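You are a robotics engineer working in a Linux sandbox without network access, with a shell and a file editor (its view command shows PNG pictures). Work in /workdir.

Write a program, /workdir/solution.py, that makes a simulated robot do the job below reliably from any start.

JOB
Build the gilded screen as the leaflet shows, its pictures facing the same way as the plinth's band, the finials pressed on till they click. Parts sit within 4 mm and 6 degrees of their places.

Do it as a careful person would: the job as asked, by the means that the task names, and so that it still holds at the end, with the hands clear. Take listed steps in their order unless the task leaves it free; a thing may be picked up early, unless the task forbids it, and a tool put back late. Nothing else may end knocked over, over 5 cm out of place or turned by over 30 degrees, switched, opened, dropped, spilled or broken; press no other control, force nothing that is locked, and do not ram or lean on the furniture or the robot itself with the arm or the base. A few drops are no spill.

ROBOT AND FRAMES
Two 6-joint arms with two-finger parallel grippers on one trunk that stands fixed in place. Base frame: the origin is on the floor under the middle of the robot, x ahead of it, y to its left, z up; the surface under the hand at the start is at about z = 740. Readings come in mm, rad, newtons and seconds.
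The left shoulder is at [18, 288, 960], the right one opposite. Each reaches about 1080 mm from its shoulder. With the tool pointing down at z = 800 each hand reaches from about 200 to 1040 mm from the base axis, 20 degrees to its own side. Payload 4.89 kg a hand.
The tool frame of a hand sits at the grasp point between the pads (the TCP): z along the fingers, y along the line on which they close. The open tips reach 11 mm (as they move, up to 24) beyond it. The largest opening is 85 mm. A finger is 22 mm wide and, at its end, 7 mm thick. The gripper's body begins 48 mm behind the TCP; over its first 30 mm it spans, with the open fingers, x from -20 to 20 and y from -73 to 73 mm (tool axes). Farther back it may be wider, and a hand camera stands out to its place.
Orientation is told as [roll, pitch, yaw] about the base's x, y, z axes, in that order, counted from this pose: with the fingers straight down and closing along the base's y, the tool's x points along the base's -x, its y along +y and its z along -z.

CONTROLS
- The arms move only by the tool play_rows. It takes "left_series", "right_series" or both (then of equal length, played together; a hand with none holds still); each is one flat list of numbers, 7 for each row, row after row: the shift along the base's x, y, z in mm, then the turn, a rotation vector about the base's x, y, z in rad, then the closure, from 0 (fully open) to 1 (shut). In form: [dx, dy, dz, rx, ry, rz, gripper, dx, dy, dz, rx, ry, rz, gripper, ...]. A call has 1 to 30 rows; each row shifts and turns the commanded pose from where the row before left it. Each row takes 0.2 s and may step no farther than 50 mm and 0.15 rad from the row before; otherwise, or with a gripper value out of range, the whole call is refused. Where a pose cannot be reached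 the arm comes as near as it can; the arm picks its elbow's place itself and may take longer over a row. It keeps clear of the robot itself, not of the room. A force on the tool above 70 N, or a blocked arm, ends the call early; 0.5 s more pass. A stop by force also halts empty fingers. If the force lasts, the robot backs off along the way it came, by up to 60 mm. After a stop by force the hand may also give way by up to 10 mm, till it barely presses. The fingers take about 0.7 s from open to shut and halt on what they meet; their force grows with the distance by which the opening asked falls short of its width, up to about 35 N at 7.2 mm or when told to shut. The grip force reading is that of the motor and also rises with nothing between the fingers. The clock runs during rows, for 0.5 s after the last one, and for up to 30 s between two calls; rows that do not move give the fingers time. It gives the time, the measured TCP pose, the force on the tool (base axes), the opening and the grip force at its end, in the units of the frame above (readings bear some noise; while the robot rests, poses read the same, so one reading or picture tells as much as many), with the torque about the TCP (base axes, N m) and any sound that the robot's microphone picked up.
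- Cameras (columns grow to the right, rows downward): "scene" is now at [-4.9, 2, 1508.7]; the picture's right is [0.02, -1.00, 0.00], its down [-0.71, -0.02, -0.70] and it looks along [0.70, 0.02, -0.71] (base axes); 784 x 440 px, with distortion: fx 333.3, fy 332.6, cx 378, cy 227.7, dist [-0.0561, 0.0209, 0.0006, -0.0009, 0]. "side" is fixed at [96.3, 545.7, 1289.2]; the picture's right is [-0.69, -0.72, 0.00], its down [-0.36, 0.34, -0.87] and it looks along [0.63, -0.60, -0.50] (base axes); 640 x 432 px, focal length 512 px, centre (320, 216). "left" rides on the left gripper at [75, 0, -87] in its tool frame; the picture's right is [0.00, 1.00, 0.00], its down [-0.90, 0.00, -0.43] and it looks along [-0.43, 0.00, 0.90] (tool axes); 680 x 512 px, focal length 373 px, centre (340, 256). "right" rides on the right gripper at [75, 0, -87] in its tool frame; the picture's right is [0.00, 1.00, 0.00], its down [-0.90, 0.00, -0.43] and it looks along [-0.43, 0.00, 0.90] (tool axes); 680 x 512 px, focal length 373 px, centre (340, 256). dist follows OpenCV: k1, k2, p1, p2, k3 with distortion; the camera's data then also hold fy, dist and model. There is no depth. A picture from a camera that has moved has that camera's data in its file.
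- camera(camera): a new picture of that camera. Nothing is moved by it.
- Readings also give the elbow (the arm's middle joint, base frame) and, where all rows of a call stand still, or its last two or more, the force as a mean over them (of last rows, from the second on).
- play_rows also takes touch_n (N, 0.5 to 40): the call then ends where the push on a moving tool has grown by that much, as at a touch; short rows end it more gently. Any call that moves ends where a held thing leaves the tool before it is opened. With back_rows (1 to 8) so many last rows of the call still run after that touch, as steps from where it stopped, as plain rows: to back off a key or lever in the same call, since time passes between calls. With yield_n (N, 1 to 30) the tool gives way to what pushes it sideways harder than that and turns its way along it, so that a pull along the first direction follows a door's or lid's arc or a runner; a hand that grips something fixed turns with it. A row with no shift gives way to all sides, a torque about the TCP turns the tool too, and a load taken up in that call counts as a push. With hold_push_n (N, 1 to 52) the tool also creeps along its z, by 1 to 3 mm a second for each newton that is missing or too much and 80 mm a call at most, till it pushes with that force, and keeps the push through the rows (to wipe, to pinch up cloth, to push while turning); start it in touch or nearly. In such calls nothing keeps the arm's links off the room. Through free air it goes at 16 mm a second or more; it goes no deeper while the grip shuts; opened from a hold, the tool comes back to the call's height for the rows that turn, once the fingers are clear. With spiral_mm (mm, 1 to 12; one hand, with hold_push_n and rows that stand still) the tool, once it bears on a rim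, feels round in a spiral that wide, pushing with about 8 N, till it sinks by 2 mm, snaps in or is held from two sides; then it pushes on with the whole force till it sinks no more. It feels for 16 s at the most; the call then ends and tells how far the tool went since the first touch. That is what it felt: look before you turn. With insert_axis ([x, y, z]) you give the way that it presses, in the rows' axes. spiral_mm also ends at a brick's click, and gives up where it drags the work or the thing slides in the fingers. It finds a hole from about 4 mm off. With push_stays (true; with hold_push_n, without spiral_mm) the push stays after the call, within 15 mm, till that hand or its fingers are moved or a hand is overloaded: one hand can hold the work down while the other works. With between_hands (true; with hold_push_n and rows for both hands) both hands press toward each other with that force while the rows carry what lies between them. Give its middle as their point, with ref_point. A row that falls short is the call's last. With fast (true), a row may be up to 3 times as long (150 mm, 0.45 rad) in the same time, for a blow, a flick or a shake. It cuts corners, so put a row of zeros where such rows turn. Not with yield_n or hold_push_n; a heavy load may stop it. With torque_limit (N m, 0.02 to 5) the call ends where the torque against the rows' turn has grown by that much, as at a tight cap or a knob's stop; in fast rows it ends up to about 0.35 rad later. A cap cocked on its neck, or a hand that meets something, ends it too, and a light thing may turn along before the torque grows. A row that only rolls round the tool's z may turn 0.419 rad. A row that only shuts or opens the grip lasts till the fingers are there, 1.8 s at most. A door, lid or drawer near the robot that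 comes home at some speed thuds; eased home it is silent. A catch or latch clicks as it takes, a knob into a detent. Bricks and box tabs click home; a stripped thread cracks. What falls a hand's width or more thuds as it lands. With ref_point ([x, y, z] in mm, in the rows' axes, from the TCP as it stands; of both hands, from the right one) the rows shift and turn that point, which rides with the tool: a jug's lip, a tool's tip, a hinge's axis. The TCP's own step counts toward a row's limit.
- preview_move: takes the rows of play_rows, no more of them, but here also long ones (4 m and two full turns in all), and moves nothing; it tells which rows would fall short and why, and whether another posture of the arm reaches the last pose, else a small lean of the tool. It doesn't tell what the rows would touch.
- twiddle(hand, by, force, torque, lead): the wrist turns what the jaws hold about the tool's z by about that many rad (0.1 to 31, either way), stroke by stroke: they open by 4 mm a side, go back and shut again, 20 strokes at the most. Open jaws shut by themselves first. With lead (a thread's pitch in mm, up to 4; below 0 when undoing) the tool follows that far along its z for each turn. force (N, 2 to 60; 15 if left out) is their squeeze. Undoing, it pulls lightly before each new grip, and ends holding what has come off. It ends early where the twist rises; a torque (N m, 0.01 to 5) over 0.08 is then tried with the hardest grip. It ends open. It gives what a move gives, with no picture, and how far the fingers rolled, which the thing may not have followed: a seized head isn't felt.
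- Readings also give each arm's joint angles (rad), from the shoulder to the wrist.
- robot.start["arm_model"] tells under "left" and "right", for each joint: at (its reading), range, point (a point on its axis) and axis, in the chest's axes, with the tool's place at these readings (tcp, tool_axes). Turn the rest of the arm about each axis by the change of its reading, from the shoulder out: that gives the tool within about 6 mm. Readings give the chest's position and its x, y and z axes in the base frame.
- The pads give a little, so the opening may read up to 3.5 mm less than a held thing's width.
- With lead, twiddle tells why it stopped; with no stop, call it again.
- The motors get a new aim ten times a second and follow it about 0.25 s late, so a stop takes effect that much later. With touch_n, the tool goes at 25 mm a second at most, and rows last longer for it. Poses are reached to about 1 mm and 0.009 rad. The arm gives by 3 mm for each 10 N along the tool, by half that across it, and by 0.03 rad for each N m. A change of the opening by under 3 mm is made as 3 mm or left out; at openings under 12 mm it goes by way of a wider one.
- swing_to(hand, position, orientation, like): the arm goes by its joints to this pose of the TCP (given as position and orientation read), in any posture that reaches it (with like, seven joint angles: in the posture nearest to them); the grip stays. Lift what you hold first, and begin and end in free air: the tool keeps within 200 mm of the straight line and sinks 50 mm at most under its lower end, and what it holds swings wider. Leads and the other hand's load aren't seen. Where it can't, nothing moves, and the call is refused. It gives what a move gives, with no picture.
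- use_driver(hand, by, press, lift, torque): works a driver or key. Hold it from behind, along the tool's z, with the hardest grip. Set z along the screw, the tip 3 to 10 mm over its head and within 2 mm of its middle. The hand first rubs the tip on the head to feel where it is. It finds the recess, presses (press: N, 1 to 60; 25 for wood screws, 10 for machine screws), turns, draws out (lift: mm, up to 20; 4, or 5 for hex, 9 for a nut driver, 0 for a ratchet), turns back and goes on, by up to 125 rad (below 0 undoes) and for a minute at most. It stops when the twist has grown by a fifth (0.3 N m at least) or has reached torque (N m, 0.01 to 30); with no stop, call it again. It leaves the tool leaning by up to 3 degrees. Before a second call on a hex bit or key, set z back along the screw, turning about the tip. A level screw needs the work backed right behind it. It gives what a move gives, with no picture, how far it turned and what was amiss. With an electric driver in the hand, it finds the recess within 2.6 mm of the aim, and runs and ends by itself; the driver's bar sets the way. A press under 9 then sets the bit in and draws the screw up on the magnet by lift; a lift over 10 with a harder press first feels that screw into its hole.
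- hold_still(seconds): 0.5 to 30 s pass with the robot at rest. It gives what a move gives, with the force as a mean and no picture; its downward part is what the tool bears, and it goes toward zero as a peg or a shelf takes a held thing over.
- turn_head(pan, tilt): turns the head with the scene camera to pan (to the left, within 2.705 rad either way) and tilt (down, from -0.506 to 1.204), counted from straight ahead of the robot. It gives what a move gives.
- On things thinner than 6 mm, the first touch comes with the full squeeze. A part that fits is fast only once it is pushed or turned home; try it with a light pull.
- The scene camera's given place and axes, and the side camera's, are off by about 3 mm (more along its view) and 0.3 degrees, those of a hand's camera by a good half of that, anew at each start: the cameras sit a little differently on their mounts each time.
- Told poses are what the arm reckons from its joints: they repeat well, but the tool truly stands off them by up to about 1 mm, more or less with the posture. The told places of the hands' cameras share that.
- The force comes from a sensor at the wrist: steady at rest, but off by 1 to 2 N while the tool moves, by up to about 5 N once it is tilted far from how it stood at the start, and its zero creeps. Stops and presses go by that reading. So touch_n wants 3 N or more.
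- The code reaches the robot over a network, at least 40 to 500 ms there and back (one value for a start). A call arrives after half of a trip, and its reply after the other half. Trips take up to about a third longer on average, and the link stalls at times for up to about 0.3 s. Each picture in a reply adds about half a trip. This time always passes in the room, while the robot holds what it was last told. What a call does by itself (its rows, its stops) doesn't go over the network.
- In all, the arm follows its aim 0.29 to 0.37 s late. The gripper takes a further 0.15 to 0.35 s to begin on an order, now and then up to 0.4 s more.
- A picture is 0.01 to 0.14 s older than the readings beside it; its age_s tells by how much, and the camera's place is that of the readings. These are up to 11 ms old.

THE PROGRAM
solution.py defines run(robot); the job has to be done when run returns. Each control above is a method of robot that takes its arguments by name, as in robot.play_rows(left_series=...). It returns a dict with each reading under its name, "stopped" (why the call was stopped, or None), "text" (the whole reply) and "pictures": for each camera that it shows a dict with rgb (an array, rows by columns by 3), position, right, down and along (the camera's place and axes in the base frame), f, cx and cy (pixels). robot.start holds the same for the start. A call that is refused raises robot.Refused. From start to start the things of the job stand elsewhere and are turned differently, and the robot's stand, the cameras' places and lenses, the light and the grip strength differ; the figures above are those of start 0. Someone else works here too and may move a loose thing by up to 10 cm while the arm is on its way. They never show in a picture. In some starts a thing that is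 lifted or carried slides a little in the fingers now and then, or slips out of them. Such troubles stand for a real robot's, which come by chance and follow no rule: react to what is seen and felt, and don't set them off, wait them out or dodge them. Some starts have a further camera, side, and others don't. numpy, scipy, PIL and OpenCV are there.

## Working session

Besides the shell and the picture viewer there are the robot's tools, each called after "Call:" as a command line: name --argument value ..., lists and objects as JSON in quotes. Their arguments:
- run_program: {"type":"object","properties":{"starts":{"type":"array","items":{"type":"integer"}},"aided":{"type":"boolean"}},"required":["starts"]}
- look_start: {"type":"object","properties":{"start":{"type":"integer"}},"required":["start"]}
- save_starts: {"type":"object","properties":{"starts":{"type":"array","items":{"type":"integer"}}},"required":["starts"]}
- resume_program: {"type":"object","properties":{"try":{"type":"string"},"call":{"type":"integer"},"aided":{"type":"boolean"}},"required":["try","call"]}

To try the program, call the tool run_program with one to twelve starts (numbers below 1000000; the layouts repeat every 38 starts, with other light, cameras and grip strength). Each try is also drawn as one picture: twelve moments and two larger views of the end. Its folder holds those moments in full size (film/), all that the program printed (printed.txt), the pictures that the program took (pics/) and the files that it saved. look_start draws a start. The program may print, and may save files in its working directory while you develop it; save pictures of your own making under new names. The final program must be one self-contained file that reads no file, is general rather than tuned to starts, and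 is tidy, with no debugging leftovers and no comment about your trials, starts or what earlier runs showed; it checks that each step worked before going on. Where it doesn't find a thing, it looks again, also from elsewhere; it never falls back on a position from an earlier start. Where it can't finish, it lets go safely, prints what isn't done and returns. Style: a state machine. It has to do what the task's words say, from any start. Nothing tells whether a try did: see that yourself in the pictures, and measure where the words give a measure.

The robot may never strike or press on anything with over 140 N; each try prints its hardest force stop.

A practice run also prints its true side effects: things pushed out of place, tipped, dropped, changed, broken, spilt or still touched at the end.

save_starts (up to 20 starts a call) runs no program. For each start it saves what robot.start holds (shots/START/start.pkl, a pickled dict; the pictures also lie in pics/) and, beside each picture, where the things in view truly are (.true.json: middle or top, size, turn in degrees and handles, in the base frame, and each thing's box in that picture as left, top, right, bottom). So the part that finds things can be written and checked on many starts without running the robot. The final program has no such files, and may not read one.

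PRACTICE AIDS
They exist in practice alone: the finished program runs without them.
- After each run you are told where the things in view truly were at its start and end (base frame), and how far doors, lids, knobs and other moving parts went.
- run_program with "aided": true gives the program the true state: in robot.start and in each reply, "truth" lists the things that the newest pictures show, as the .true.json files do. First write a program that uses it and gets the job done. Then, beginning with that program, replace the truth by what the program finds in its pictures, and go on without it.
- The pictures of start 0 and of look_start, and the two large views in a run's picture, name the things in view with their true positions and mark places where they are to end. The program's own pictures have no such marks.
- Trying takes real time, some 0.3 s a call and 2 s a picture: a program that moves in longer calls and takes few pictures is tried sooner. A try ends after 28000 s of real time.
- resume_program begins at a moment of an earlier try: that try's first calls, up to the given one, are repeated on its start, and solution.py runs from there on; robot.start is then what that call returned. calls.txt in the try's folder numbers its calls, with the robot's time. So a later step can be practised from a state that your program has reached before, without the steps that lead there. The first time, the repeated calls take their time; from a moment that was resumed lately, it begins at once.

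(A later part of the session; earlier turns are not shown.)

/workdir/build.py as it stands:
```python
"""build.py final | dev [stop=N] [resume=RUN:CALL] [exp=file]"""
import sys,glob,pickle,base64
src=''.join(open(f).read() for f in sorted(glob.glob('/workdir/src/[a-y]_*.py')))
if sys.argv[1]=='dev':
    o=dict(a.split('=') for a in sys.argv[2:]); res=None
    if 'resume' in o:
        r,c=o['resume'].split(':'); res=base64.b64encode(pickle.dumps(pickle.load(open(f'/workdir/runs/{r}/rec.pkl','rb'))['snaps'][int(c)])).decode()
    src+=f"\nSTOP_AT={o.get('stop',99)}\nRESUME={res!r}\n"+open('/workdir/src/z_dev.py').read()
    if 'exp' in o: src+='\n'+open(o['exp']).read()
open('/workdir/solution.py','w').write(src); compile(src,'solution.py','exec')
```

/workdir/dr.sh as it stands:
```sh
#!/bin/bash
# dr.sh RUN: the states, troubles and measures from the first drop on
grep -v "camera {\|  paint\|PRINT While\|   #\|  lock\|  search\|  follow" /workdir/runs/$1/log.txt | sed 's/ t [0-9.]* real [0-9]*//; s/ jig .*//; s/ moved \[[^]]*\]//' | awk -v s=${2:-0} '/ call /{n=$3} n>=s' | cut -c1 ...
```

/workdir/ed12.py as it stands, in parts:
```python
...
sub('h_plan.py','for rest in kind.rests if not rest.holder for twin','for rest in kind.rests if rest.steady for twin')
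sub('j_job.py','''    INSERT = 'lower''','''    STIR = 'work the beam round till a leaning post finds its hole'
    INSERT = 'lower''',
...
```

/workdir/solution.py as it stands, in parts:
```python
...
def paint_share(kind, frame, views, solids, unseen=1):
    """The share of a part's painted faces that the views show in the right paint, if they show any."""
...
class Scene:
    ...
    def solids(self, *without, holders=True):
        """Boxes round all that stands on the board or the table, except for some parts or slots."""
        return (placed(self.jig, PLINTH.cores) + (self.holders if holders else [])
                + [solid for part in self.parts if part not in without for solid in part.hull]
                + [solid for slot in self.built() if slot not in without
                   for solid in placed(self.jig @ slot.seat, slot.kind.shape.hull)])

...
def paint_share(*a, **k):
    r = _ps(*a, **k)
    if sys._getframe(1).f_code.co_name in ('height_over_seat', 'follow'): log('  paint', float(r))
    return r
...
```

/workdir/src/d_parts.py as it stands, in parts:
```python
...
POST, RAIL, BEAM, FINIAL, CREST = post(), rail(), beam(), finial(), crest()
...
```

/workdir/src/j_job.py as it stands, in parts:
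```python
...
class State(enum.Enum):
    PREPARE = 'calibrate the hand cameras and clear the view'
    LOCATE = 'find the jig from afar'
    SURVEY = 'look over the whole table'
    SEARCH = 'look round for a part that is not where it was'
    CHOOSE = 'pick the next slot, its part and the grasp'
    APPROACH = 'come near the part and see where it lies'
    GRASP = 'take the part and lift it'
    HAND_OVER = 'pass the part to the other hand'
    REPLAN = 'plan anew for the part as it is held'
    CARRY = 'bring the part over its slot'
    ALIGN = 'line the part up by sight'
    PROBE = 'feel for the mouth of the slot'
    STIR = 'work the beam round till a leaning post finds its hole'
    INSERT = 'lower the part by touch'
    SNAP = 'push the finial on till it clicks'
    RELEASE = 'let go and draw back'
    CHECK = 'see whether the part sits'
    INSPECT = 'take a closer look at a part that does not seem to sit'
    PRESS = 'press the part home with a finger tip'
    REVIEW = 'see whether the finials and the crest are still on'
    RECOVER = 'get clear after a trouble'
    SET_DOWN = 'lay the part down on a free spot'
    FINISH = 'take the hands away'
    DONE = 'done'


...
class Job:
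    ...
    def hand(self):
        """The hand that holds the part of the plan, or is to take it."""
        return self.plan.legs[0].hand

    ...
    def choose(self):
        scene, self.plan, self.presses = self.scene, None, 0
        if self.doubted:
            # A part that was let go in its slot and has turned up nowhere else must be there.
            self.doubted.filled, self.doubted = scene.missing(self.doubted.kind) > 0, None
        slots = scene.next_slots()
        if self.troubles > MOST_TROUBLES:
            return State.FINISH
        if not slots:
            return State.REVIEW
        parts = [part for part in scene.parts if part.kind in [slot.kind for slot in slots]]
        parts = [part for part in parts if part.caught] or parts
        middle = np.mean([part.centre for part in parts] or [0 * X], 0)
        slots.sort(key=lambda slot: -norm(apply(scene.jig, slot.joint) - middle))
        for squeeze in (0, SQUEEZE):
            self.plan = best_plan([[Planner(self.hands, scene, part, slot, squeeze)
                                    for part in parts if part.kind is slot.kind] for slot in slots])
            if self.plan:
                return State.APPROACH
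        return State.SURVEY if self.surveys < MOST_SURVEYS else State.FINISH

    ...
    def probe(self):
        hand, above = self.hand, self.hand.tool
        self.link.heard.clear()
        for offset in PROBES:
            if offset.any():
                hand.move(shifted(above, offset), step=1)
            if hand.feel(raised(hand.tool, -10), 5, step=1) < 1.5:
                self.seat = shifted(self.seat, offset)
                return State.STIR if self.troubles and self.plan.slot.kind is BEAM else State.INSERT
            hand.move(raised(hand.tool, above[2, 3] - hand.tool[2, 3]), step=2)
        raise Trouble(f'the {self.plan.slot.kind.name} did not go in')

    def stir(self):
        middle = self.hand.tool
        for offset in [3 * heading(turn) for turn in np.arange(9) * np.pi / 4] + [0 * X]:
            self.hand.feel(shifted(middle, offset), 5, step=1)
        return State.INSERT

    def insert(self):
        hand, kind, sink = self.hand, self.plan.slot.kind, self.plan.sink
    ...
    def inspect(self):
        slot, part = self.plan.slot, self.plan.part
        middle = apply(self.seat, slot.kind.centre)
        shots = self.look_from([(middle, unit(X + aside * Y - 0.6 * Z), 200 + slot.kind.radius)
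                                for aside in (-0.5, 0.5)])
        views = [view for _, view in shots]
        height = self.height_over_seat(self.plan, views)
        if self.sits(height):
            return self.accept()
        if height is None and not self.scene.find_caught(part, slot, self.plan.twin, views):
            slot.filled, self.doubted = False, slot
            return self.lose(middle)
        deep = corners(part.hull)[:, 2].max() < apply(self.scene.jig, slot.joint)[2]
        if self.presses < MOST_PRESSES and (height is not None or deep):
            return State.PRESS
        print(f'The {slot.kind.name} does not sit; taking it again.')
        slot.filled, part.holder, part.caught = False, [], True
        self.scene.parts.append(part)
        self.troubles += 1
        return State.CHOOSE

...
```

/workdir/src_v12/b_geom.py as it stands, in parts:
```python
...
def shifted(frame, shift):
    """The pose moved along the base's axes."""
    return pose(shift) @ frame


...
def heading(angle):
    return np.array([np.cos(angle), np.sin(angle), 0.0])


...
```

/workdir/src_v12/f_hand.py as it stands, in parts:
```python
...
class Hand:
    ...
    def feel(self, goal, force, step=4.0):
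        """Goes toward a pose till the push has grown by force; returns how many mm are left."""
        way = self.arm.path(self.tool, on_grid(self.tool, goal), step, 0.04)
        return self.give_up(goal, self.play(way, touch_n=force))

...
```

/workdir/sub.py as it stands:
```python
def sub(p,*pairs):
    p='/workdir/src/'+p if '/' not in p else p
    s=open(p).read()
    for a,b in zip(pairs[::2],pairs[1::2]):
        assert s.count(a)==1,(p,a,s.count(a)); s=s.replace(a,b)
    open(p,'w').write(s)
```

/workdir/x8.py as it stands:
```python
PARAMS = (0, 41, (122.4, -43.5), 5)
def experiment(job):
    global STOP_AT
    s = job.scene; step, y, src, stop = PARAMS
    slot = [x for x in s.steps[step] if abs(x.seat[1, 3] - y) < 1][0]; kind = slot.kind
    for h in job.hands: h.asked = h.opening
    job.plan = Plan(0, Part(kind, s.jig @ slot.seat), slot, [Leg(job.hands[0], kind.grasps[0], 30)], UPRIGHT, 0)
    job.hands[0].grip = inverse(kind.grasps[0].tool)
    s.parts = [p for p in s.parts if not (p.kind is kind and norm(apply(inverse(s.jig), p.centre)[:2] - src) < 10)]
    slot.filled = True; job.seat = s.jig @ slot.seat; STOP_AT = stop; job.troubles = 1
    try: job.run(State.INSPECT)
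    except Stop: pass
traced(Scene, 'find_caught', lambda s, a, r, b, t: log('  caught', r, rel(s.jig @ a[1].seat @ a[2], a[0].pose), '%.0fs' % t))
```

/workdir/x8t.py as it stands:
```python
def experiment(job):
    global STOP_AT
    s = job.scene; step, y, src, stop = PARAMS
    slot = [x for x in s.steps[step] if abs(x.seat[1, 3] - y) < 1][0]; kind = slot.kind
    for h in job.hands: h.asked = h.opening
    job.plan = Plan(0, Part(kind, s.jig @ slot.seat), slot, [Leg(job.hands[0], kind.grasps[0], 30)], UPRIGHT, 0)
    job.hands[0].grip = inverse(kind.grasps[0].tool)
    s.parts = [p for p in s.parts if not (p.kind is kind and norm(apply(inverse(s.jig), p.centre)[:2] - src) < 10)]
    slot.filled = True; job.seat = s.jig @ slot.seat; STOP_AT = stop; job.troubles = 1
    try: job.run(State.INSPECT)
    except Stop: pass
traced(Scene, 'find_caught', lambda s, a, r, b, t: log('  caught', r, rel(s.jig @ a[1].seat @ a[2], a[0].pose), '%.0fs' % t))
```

Call:
resume_program --try "033_start185" --call 218

```text
start 185: the program ran to its end; ended at 807 s after 66 calls; force stops 0; side effects: none; picture: runs/034_start185/film.png
truly, at the start (base frame, mm): grooved post middle [744.0, 365.0, 848.0], turned -90.0 degrees; grooved post middle [744.0, 310.0, 848.0], turned -90.0 degrees; grooved post middle [744.0, 255.0, 848.0], turned -90.0 degrees; grooved post middle [744.0, 200.0, 848.0], turned -90.0 degrees; short green panel middle [704.0, -340.0, 776.0], turned -90.0 degrees; gilded rail middle [830.0, 296.0, 748.0], turned -154.0 degrees; short green panel middle [649.0, -240.0, 776.0], turned -90.0 degrees; gilded rail middle [588.0, 344.0, 760.0], turned -176.0 degrees; short green panel middle [649.0, -340.0, 776.0], turned -90.0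 degrees; gilded rail middle [608.0, 197.0, 760.0], turned -155.0 degrees; lily panel middle [759.0, -340.0, 792.0], turned -90.0 degrees; olive panel middle [704.0, -240.0, 792.0], turned -90.0 degrees; star panel middle [759.0, -240.0, 792.0], turned -90.0 degrees; top beam middle [509.0, -57.0, 761.0], turned 79.0 degrees; sun crest middle [589.0, -340.0, 789.0], turned -90.0 degrees; acorn finial middle [467.0, 383.0, 750.0], turned 113.0 degrees
truly, at the end (base frame, mm): grooved post middle [664.0, -36.0, 852.0], turned 90.0 degrees; grooved post middle [664.0, -118.0, 852.0], turned -91.0 degrees; grooved post middle [664.0, 46.0, 852.0], turned -90.0 degrees; grooved post middle [664.0, 128.0, 852.0], turned 89.0 degrees; short green panel middle [704.0, -340.0, 776.0], turned -90.0 degrees; gilded rail middle [830.0, 296.0, 748.0], turned -154.0 degrees; short green panel middle [649.0, -240.0, 776.0], turned -90.0 degrees; gilded rail middle [588.0, 344.0, 760.0], turned -176.0 degrees; short green panel middle [664.0, 86.0, 802.0], turned -90.0 degrees; gilded rail middle [608.0, 197.0, 760.0], turned -155.0 degrees; lily panel middle [759.0, -340.0, 792.0], turned -90.0 degrees; olive panel middle [704.0, -240.0, 792.0], turned -90.0 degrees; star panel middle [759.0, -240.0, 792.0], turned -90.0 degrees; top beam middle [509.0, -57.0, 761.0], turned 79.0 degrees; sun crest middle [589.0, -340.0, 789.0], turned -90.0 degrees; acorn finial middle [467.0, 383.0, 750.0], turned 113.0 degrees
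built 5 calls 66 t 806 real 279 cpu 102 MB 202
```

```bash
cd /workdir; ./dr.sh 034_start185 0 30 170; (echo "PARAMS = (2, 82, (-86.1, 241.8), 10)"; cat x8t.py) > x8.py; python build.py dev stop=0 resume=033_start192:338 exp=x8.py
```

```text
CHOOSE call 0
INSPECT call 0
  measure 2 q 0.21 off [0.6 -0.2 -0.2 -0.2 -0.5 -0.0] anchor [-0.0 0.0]
  caught True [0.6 -7.1 14.6 27.2 0.8 -0.3] 48s
  PRINT The post does not sit; taking it again.
CHOOSE call 10
  plan post 41.0 cost 2.9 sink 0 from [1.5 4.2 72.4] [('left', 22, 44, [0.0, 10.9, 126.9], [0.0, -0.5, -0.87])]
APPROACH call 10
GRASP call 17
CARRY call 22
ALIGN call 24
  measure 2 q 0.68 off [-0.1 1.0 51.8 0.0 0.1 -0.1] anchor [-0.0 0.0]
  measure 2 q 0.62 off [-0.1 -0.3 23.6 -0.1 -0.1 -0.3] anchor [-0.0 0.0]
PROBE call 31
INSERT call 32
RELEASE call 33
CHECK call 35
  measure 2 q 0.7 off [-0.0 -0.1 0.4 -0.0 0.0 0.3] anchor [-0.0 0.0]
CHOOSE call 37
  plan green panel 82.0 cost 4.09 sink 34 from [-15.4 -344.6 -5.4] [('right', 8, 30, [0.0, 0.0, 51.1], [0.0, 0.0, -1.0])]
APPROACH call 37
GRASP call 44
CARRY call 48
ALIGN call 53
  measure 2 q 0.73 off [0.1 -1.9 162.5 -0.3 0.3 0.5] anchor [-0.5 0.2]
  measure 2 q 0.73 off [0.2 -0.2 133.8 0.6 0.3 -0.1] anchor [-0.3 0.1]
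PROBE call 59
INSERT call 60
RELEASE call 62
CHECK call 64
```

Call:
resume_program --try "033_start192" --call 359

```text
start 192: the program ran to its end; ended at 1259 s after 79 calls; force stops 0; side effects: none; picture: runs/035_start192/film.png
truly, at the start (base frame, mm): grooved post middle [844.0, 415.0, 848.0], turned -90.0 degrees; grooved post middle [844.0, 360.0, 848.0], turned -90.0 degrees; grooved post middle [844.0, 305.0, 848.0], turned -90.0 degrees; grooved post middle [844.0, 250.0, 848.0], turned -90.0 degrees; short green panel middle [804.0, -290.0, 776.0], turned -90.0 degrees; gilded rail middle [710.0, 306.0, 760.0], turned 137.0 degrees; short green panel middle [749.0, -190.0, 776.0], turned -90.0 degrees; gilded rail middle [676.0, 228.0, 760.0], turned 179.0 degrees; short green panel middle [749.0, -290.0, 776.0], turned -90.0 degrees; gilded rail middle [751.0, 466.0, 748.0], turned -180.0 degrees; lily panel middle [859.0, -290.0, 792.0], turned -90.0 degrees; olive panel middle [804.0, -190.0, 792.0], turned -90.0 degrees; star panel middle [859.0, -190.0, 792.0], turned -90.0 degrees; top beam middle [604.0, -10.0, 761.0], turned 86.0 degrees; sun crest middle [689.0, -290.0, 789.0], turned -90.0 degrees; acorn finial middle [575.0, 300.0, 750.0], turned 80.0 degrees
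truly, at the end (base frame, mm): grooved post middle [764.0, 96.0, 852.0], turned -90.0 degrees; grooved post middle [764.0, 178.0, 852.0], turned -89.0 degrees; grooved post middle [764.0, 14.0, 852.0], turned -89.0 degrees; grooved post middle [764.0, -68.0, 852.0], turned 90.0 degrees; short green panel middle [764.0, -28.0, 802.0], turned -90.0 degrees; gilded rail middle [763.0, -26.0, 830.0], turned 90.0 degrees; short green panel middle [764.0, 138.0, 802.0], turned -90.0 degrees; gilded rail middle [764.0, 54.0, 830.0], turned -90.0 degrees; short green panel middle [764.0, 55.0, 802.0], turned -91.0 degrees; gilded rail middle [764.0, 138.0, 830.0], turned 90.0 degrees; lily panel middle [859.0, -290.0, 792.0], turned -90.0 degrees; olive panel middle [804.0, -190.0, 792.0], turned -90.0 degrees; star panel middle [859.0, -190.0, 792.0], turned -90.0 degrees; top beam middle [604.0, -10.0, 761.0], turned 86.0 degrees; sun crest middle [689.0, -290.0, 789.0], turned -90.0 degrees; acorn finial middle [575.0, 300.0, 750.0], turned 80.0 degrees
built 10 calls 79 t 1258 real 387 cpu 114 MB 187
```

```bash
cd /workdir; ./dr.sh 035_start192 0 24 190; python build.py dev stop=15 resume=033_start186:474
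```

```text
CHOOSE call 0
INSPECT call 0
  measure 2 q 0.57 off [-0.6 0.1 -5.9 -0.1 0.6 0.1] anchor [0.6 -0.0]
  caught True [19.3 3.2 90.9 7.5 -76.4 9.6] 10s
  PRINT The rail does not sit; taking it again.
CHOOSE call 9
  plan rail 82.0 cost 4.01 sink 16 from [11.6 83.7 132.7] [('left', 18, 40, [0.0, 0.0, 29.6], [0.0, 0.0, -1.0])]
APPROACH call 9
CHOOSE call 11
  plan rail 82.0 cost 0.82 sink 0 from [9.8 81.5 135.6] [('left', 16, 38, [17.6, -0.0, 8.0], [-1.0, 0.0, 0.0])]
APPROACH call 11
GRASP call 18
SET_DOWN call 23
  PRINT Looking for the rail again.
SEARCH call 29
CHOOSE call 42
  plan rail 82.0 cost 6.93 sink 16 from [-90.4 240.4 -19.6] [('right', 68, 85.0, [-15.4, 0.0, -0.9], [0.87, 0.0, 0.5]), ('left', 18, 36, [0.0, 0.0, 29.6], [0.0, 0.0, -1.0])]
APPROACH call 42
GRASP call 46
HAND_OVER call 50
  inhand q 0.71 [-1.3 0.2 0.4 0.1 0.9 -0.3]
CARRY call 62
ALIGN call 66
  measure 2 q 0.66 off [-0.4 -0.6 123.1 -0.1 0.9 0.2] anchor [0.3 0.3]
```

Call:
resume_program --try "033_start186" --call 474

```text
start 186: the program ran to its end; ended at 2402 s after 445 calls; force stops 0; side effects: none; picture: runs/036_start186/film.png
truly, at the start (base frame, mm): grooved post middle [844.0, 365.0, 848.0], turned -90.0 degrees; grooved post middle [844.0, 310.0, 848.0], turned -90.0 degrees; grooved post middle [844.0, 255.0, 848.0], turned -90.0 degrees; grooved post middle [844.0, 200.0, 848.0], turned -90.0 degrees; short green panel middle [804.0, -340.0, 776.0], turned -90.0 degrees; gilded rail middle [848.0, 419.0, 755.0], turned 22.0 degrees; short green panel middle [749.0, -240.0, 776.0], turned -90.0 degrees; gilded rail middle [720.0, 251.0, 760.0], turned 119.0 degrees; short green panel middle [749.0, -340.0, 776.0], turned -90.0 degrees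; gilded rail middle [718.0, 430.0, 748.0], turned 7.0 degrees; lily panel middle [859.0, -340.0, 792.0], turned -90.0 degrees; olive panel middle [804.0, -240.0, 792.0], turned -90.0 degrees; star panel middle [859.0, -240.0, 792.0], turned -90.0 degrees; top beam middle [629.0, -132.0, 761.0], turned 81.0 degrees; sun crest middle [689.0, -340.0, 789.0], turned -90.0 degrees; acorn finial middle [576.0, 191.0, 750.0], turned -173.0 degrees
truly, at the end (base frame, mm): grooved post middle [764.0, -36.0, 852.0], turned -90.0 degrees; grooved post middle [763.0, 127.0, 852.0], turned -90.0 degrees; grooved post middle [764.0, 45.0, 852.0], turned -90.0 degrees; grooved post middle [764.0, -122.0, 852.0], turned 90.0 degrees; short green panel middle [763.0, 4.0, 802.0], turned -90.0 degrees; gilded rail middle [764.0, 86.0, 830.0], turned -90.0 degrees; short green panel middle [764.0, -79.0, 802.0], turned -90.0 degrees; gilded rail middle [764.0, -80.0, 830.0], turned -90.0 degrees; short green panel middle [763.0, 86.0, 802.0], turned -89.0 degrees; gilded rail middle [763.0, 4.0, 830.0], turned 90.0 degrees; lily panel middle [764.0, 86.0, 874.0], turned -90.0 degrees; olive panel middle [764.0, 5.0, 874.0], turned -90.0 degrees; star panel middle [765.0, -81.0, 874.0], turned -91.0 degrees; top beam middle [633.0, -114.0, 761.0], turned 90.0 degrees; sun crest middle [689.0, -340.0, 789.0], turned -90.0 degrees; acorn finial middle [576.0, 191.0, 750.0], turned -173.0 degrees
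built 13 calls 445 t 2402 real 1867 cpu 241 MB 187 INS:beam INS:beam INS:beam INS:beam INS:beam INS:beam INS:beam INS:beam INS:beam INS:beam INS:beam
```

```bash
cd /workdir; grep -n "STIR call" -A14 runs/036_start186/log.txt | cut -c1-170 | head -50; grep "off \[" runs/036_start186/log.txt | cut -c1-140 | head -12
```

```text
77:STIR call 45 t 1403.2 real 144
78-   #46 l 5 rows [3.0 0.0 0.0] {'touch_n': 5} -> [767.0 2.7 963.6] F [-0.3 0.5 0.9] w 28.0  
79-   #47 l 4 rows [-1.0 2.0 1.0] {'touch_n': 5} -> [765.9 5.3 964.4] F [-0.4 0.3 -0.1] w 28.0  
80-   #48 l 4 rows [-2.0 0.0 0.0] {'touch_n': 5} -> [763.8 5.1 964.0] F [0.6 0.5 -1.4] w 28.0  
81-   #49 l 4 rows [-2.0 0.0 0.0] {'touch_n': 5} -> [761.8 5.1 963.8] F [1.4 0.1 -1.5] w 28.0  
82-   #50 l 4 rows [-1.0 -2.0 1.0] {'touch_n': 5} -> [760.0 2.5 964.8] F [0.7 0.7 -2.0] w 28.0  
83-   #51 l 4 rows [2.0 -2.0 0.0] {'touch_n': 5} -> [763.0 1.4 965.0] F [0.2 1.7 -2.0] w 28.0  
84-   #52 l 4 rows [1.0 -2.0 -1.0] {'touch_n': 5} -> [764.2 -1.0 963.6] F [0.3 2.8 -1.2] w 28.0  
85-   #53 l 4 rows [2.0 1.0 1.0] {'touch_n': 5} -> [766.0 -0.4 964.6] F [0.8 1.2 -2.6] w 28.0  
86-   #54 l 5 rows [1.0 3.0 0.0] {'touch_n': 5} -> [766.5 2.6 964.8] F [0.1 0.2 -2.3] w 28.0  
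87-   #55 l 4 rows [-2.0 0.0 0.0] {'touch_n': 5} -> [764.6 2.9 964.7] F [0.6 0.8 -1.6] w 28.0  
88-INSERT call 55 t 1420.2 real 193
89-   #56 l 6 rows [0.0 0.0 -19.0] {'touch_n': 8} -> [765.3 3.0 959.0] F [0.6 1.0 0.1] w 28.0 stopped in row 4 (left hand): touch 
90-   #57 l 26 rows [0.0 0.0 -24.0] {'touch_n': 5} -> [764.8 2.7 959.3] F [0.7 1.5 -0.7] w 28.0 stopped in row 5 (left hand): touch 
91-  TROUBLE the beam stuck on its way down
--
123:STIR call 73 t 1467.4 real 271
124-   #74 l 5 rows [3.0 0.0 0.0] {'touch_n': 5} -> [766.9 10.1 963.7] F [1.3 -0.4 1.2] w 28.0  
125-   #75 l 3 rows [-1.0 1.0 0.0] {'touch_n': 5} -> [765.9 10.9 963.6] F [0.9 0.0 0.9] w 28.0  
126-   #76 l 4 rows [-2.0 1.0 0.0] {'touch_n': 5} -> [763.8 11.6 963.4] F [0.5 -0.3 0.7] w 28.0  
127-   #77 l 4 rows [-2.0 0.0 0.0] {'touch_n': 5} -> [762.1 11.4 963.4] F [1.6 0.0 0.5] w 28.0  
128-   #78 l 4 rows [-1.0 -2.0 0.0] {'touch_n': 5} -> [761.0 9.3 963.6] F [2.0 1.1 0.7] w 28.0  
129-   #79 l 4 rows [1.0 -2.0 0.0] {'touch_n': 5} -> [761.3 7.6 963.7] F [1.6 1.3 0.4] w 28.0  
130-   #80 l 4 rows [2.0 -1.0 0.0] {'touch_n': 5} -> [763.3 6.9 963.8] F [0.3 2.0 0.1] w 28.0  
131-   #81 l 5 rows [3.0 0.0 0.0] {'touch_n': 5} -> [766.5 6.9 963.9] F [0.6 0.8 0.0] w 28.0  
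132-   #82 l 4 rows [0.0 2.0 0.0] {'touch_n': 5} -> [766.4 8.5 963.2] F [0.1 0.4 1.4] w 28.0  
133-   #83 l 5 rows [-3.0 1.0 1.0] {'touch_n': 5} -> [763.4 9.3 963.9] F [1.2 0.5 -0.6] w 28.0  
134-INSERT call 83 t 1484.3 real 324
135-   #84 l 6 rows [1.0 0.0 -19.0] {'touch_n': 8} -> [763.8 9.6 958.7] F [1.3 0.8 0.7] w 28.0 stopped in row 4 (left hand): touch 
136-   #85 l 26 rows [0.0 0.0 -24.0] {'touch_n': 5} -> [764.1 9.5 958.8] F [0.9 0.7 0.3] w 28.0 stopped in row 5 (left hand): touch 
137-  TROUBLE the beam stuck on its way down
--
213:STIR call 131 t 1641.0 real 537
214-   #132 r 5 rows [3.0 0.0 0.0] {'touch_n': 5} -> [765.7 5.7 965.9] F [0.1 1.5 2.8] w 28.0  
215-   #133 r 4 rows [-1.0 2.0 0.0] {'touch_n': 5} -> [764.2 7.8 966.2] F [0.4 0.9 0.8] w 28.0  
216-   #134 r 4 rows [-2.0 1.0 0.0] {'touch_n': 5} -> [762.0 8.4 965.5] F [0.5 1.1 0.8] w 28.0  
217-   #135 r 4 rows [-2.0 0.0 1.0] {'touch_n': 5} -> [760.2 8.6 966.2] F [0.8 1.2 -0.6] w 28.0  
218-   #136 r 5 rows [-1.0 -3.0 0.0] {'touch_n': 5} -> [759.3 5.7 966.5] F [0.4 1.5 -0.6] w 28.0  
219-   #137 r 4 rows [1.0 -2.0 0.0] {'touch_n': 5} -> [760.5 4.0 966.3] F [-0.1 2.5 0.0] w 28.0  
220-   #138 r 4 rows [2.0 -1.0 0.0] {'touch_n': 5} -> [762.3 3.2 966.1] F [-0.4 2.9 -0.6] w 28.0  
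221-   #139 r 4 rows [2.0 0.0 0.0] {'touch_n': 5} -> [764.9 3.0 966.2] F [-0.5 2.1 -0.5] w 28.0  
222-   #140 r 5 rows [0.0 3.0 0.0] {'touch_n': 5} -> [764.9 6.1 966.4] F [-0.4 0.9 -0.2] w 28.0  
223-   #141 r 5 rows [-3.0 0.0 0.0] {'touch_n': 5} -> [762.0 6.3 967.0] F [0.6 1.2 -0.5] w 28.0  
224-INSERT call 141 t 1658.6 real 587
225-   #142 r 7 rows [1.0 0.0 -21.0] {'touch_n': 8} -> [761.9 6.6 960.4] F [0.8 1.8 1.5] w 28.0 stopped in row 5 (right hand): touch 
226-   #143 r 26 rows [0.0 0.0 -24.0] {'touch_n': 5} -> [761.8 6.6 960.3] F [0.8 1.9 1.9] w 28.0 stopped in row 6 (right hand): touch 
227-  TROUBLE the beam stuck on its way down
--
257:STIR call 157 t 1692.3 real 651
258-   #158 r 5 rows [3.0 0.0 0.0] {'touch_n': 5} -> [766.4 4.8 965.5] F [0.2 1.7 1.8] w 28.0  
  measure 2 q 0.8 off [-45.0 0.9 62.6 0.1 -0.3 -0.3] moved [-0.2 -0.0 -0.0 0.2 -0.1 0.1] anchor [0.3 0.0] jig [763.8 4.3 782.3 0.0] 3s
  measure 2 q 0.83 off [0.1 0.7 33.9 -0.4 -0.4 0.1] moved [0.0 -0.3 0.3 -0.1 0.3 -0.1] anchor [0.2 -0.2] jig [763.6 4.1 782.3 0.1] 2s
  measure 2 q 0.85 off [-45.8 -0.9 62.2 -4.5 0.0 -0.1] moved [-0.0 -0.1 -0.4 -4.6 0.0 -0.1] anchor [0.4 0.0] jig [763.7 4.4 782.3 0.1] 4s
  measure 2 q 0.82 off [-45.6 0.7 64.0 0.2 0.1 -0.1] moved [0.2 -0.2 0.3 -0.1 0.0 0.1] anchor [0.5 0.1] jig [763.5 4.3 782.3 0.1] 3s
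  measure 2 q 0.84 off [-0.2 -0.3 33.0 -0.5 -0.4 -0.1] moved [-0.0 -0.3 0.3 -0.2 -0.1 -0.1] anchor [0.7 0.0] jig [763.6 4.2 782.3 0.1] 2s
  measure 2 q 0.83 off [-45.5 -0.1 63.6 -4.0 -0.1 -0.4] moved [0.3 -0.1 -0.4 -4.2 -0.0 -0.0] anchor [0.2 0.1] jig [763.7 4.1 782.3 0.1] 4s
  measure 2 q 0.84 off [-45.0 -2.0 63.9 -0.3 0.4 0.6] moved [-2.2 1.2 0.3 -0.1 -0.0 0.1] anchor [0.2 0.1] jig [765.9 4.9 782.3 0.1] 4s
  measure 2 q 0.77 off [-0.2 -0.1 32.9 0.5 -0.4 0.2] moved [0.2 0.1 0.5 -0.1 -0.2 -0.1] anchor [0.2 -0.0] jig [765.7 4.9 782.3 0.1] 3s
  measure 2 q 0.78 off [-41.2 -1.2 61.0 0.0 -0.0 -0.1] moved [-0.6 -0.2 0.8 0.0 -0.0 0.0] anchor [-0.6 -0.1] jig [763.2 5.8 782.3 0.2] 3s
  measure 2 q 0.79 off [-0.6 0.0 33.9 -0.1 0.7 -0.1] moved [0.1 -0.3 -0.8 -0.1 0.7 -0.1] anchor [-0.5 -0.2] jig [763.9 5.6 782.3 0.2] 3s
  measure 2 q 0.82 off [-42.8 -0.3 62.1 -4.1 -0.7 -0.1] moved [-0.0 -0.9 0.4 -4.3 -0.7 0.1] anchor [-0.6 0.0] jig [763.2 5.4 782.3 0.2] 3s
  measure 2 q 0.77 off [-44.6 -0.2 62.2 0.2 -0.4 -0.3] moved [0.0 0.3 0.3 -0.0 -0.1 -0.1] anchor [-0.2 0.1] jig [763.1 5.7 782.3 0.4] 4s
```

```bash
cd /workdir; cat > ed13.py <<'E'
from sub import sub
sub('j_job.py','''    STIR = 'work the beam round till a leaning post finds its hole'
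''','',
'''                return State.STIR if self.troubles and self.plan.slot.kind is BEAM else State.INSERT
''','''                return State.INSERT
''',
'''    def stir(self):
        middle = self.hand.tool
        for offset in [3 * heading(turn) for turn in np.arange(9) * np.pi / 4] + [0 * X]:
            self.hand.feel(shifted(middle, offset), 5, step=1)
        return State.INSERT

''','')
E
PYTHONPATH=. python ed13.py; ls runs | cut -c1-3 | uniq -c | tr '\n' ' '; echo; for f in runs/0[12][0-9]_*/log.txt; do grep "^[A-Z_]* call\|  plan " $f | awk -v f=$f '/  plan /{k=$2; next} {if(p=="INSPECT") print f, k, $1, $3; p=$1}'; done | sed 's/runs\///; s/\/log.txt//' | tail -70
```

```text
      1 004       1 005      12 006       1 007       1 008       1 009       1 010       1 011       1 012       1 013       1 014      12 015       8 016       8 017       8 018      12 019       8 020       1 021      12 022      12 023       1 024       1 025       1 026      12 027      12 028      12 029       1 030       1 031       1 032      12 033       1 034       1 035       1 036 
018_start21 star SEARCH 452
018_start22 star SEARCH 433
020_start121 finial CHOOSE 662
020_start142 finial CHOOSE 630
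021_start142 crest PRESS 129
021_start142 crest PRESS 152
021_start142 crest PRESS 174
021_start142 crest PRESS 193
021_start142 crest PRESS 213
021_start142 crest PRESS 235
021_start142 crest PRESS 256
021_start142 crest PRESS 279
022_start123 green SEARCH 271
022_start123 rail CHOOSE 553
022_start123 finial PRESS 887
027_start177 green CHOOSE 325
027_start178 green CHOOSE 288
027_start179 star CHOOSE 949
028_start191 green CHOOSE 283
029_start199 green SEARCH 200
```

```bash
cd /workdir; cat > ed14.py <<'E'
from sub import sub
sub('j_job.py','''            slot.filled, self.doubted = False, slot
''','''            paint = paint_share(slot.kind, part.pose, views, self.scene.solids(slot), unseen=0)
            slot.filled, self.doubted = False, slot if paint > 0.6 else None
''',
'''            # A part that was let go in its slot and has turned up nowhere else must be there.''',
'''            # A part whose paint shows in its slot, and that has turned up nowhere else, is there.''')
E
PYTHONPATH=. python ed14.py; sed -e 's/^        part=Part(slot.kind.*/        print(name,kn,y,cams,"paint at seat",round(float(paint_share(slot.kind,s.jig@slot.seat,vs,s.solids(slot),unseen=0)),2),flush=True); continue/' t98.py > t102.py; OMP_NUM_THREADS=1 python t102.py 033_start185 033_start186 033_start187 033_start196 033_start189 033_start192 033_start193; awk 'length>120' src/[a-y]*.py; python build.py final; python -m pyflakes solution.py 2>&1 | head; wc -l solution.py; grep -n "#" solution.py | cut -c1-150; grep -n "print(\|open(" solution.py
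```

```text
033_start185 post 41.0 [133, 136] paint at seat 0.04
033_start185 post 41.0 [223, 227] paint at seat 0.0
033_start186 finial -123.0 [809, 811] paint at seat 0.17
033_start187 post 123.0 [173, 176] paint at seat 0.0
033_start196 finial -123.0 [500, 502] paint at seat 0.17
033_start189 post -123.0 [75, 77] paint at seat 0.0
033_start192 rail 82.0 [364, 366] paint at seat 0.19
033_start193 green panel 0.0 [218, 220] paint at seat 0.0
python3.13: No module named pyflakes
2490 solution.py
16:# ------------------------------------------------------------------ poses and boxes
169:# ------------------------------------------------------------------ shapes
263:# ------------------------------------------------------------------ the robot's build
379:# ------------------------------------------------------------------ the kit
381:# The jig's frame lies in the middle of the plinth's top; the band faces its -x.
653:# ------------------------------------------------------------------ pictures
660:# Each paint by its gold, red and light, counted from those of the bare board.
887:# ------------------------------------------------------------------ moving a hand
889:# The clearance kept by each box of a hand: palm, fingers, wrist with camera, arm.
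891:# How far a hand stands back before it takes a part, how far once it is clear, and how much it opens to let go.
893:# How far from the tool's axis a camera has its target, clear of the fingers.
897:# The room that is left under a carried part, which may slide down between the pads.
899:# How near the two grippers may come to each other.
901:# The motors' aim moves in whole mm and in turns of this size.
1243:# ------------------------------------------------------------------ finding things
1611:            # The holders stand square to the plinth.
1742:# ------------------------------------------------------------------ choosing grasps
1745:# Where no grasp has room, the fingers may feel their way in with so much less clearance.
1998:# ------------------------------------------------------------------ the job
2029:# How far above its seat a part may be seen and still count as home.
2032:# Where a part is tried, in turn, round the place that it was aimed at; sight is least sure along x.
2074:    # Finding things
2157:    # Taking a part
2162:            # A part whose paint shows in its slot, and that has turned up nowhere else, is there.
2220:            # Drawn out askew, it would take the posts along.
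2261:    # Setting a part in
2437:    # Troubles
2456:                # The part has slid through the fingers and hangs by a thinner end.
2055:                print(f'While trying to {state.value}: {trouble}.')
2062:        print('Not done, or not seen in place: ' + ', '.join(left) + '.' if left else 'The screen is built.')
2150:        print(f'Looking for the {self.plan.part.kind.name} again.')
2397:        print(f'The {slot.kind.name} does not sit; taking it again.')
```

```bash
cd /workdir; cp -r src src_v13; cp solution.py final_v13.py; md5sum solution.py
```

```text
604d03e0ce287030c8dedddab2038228  solution.py
```

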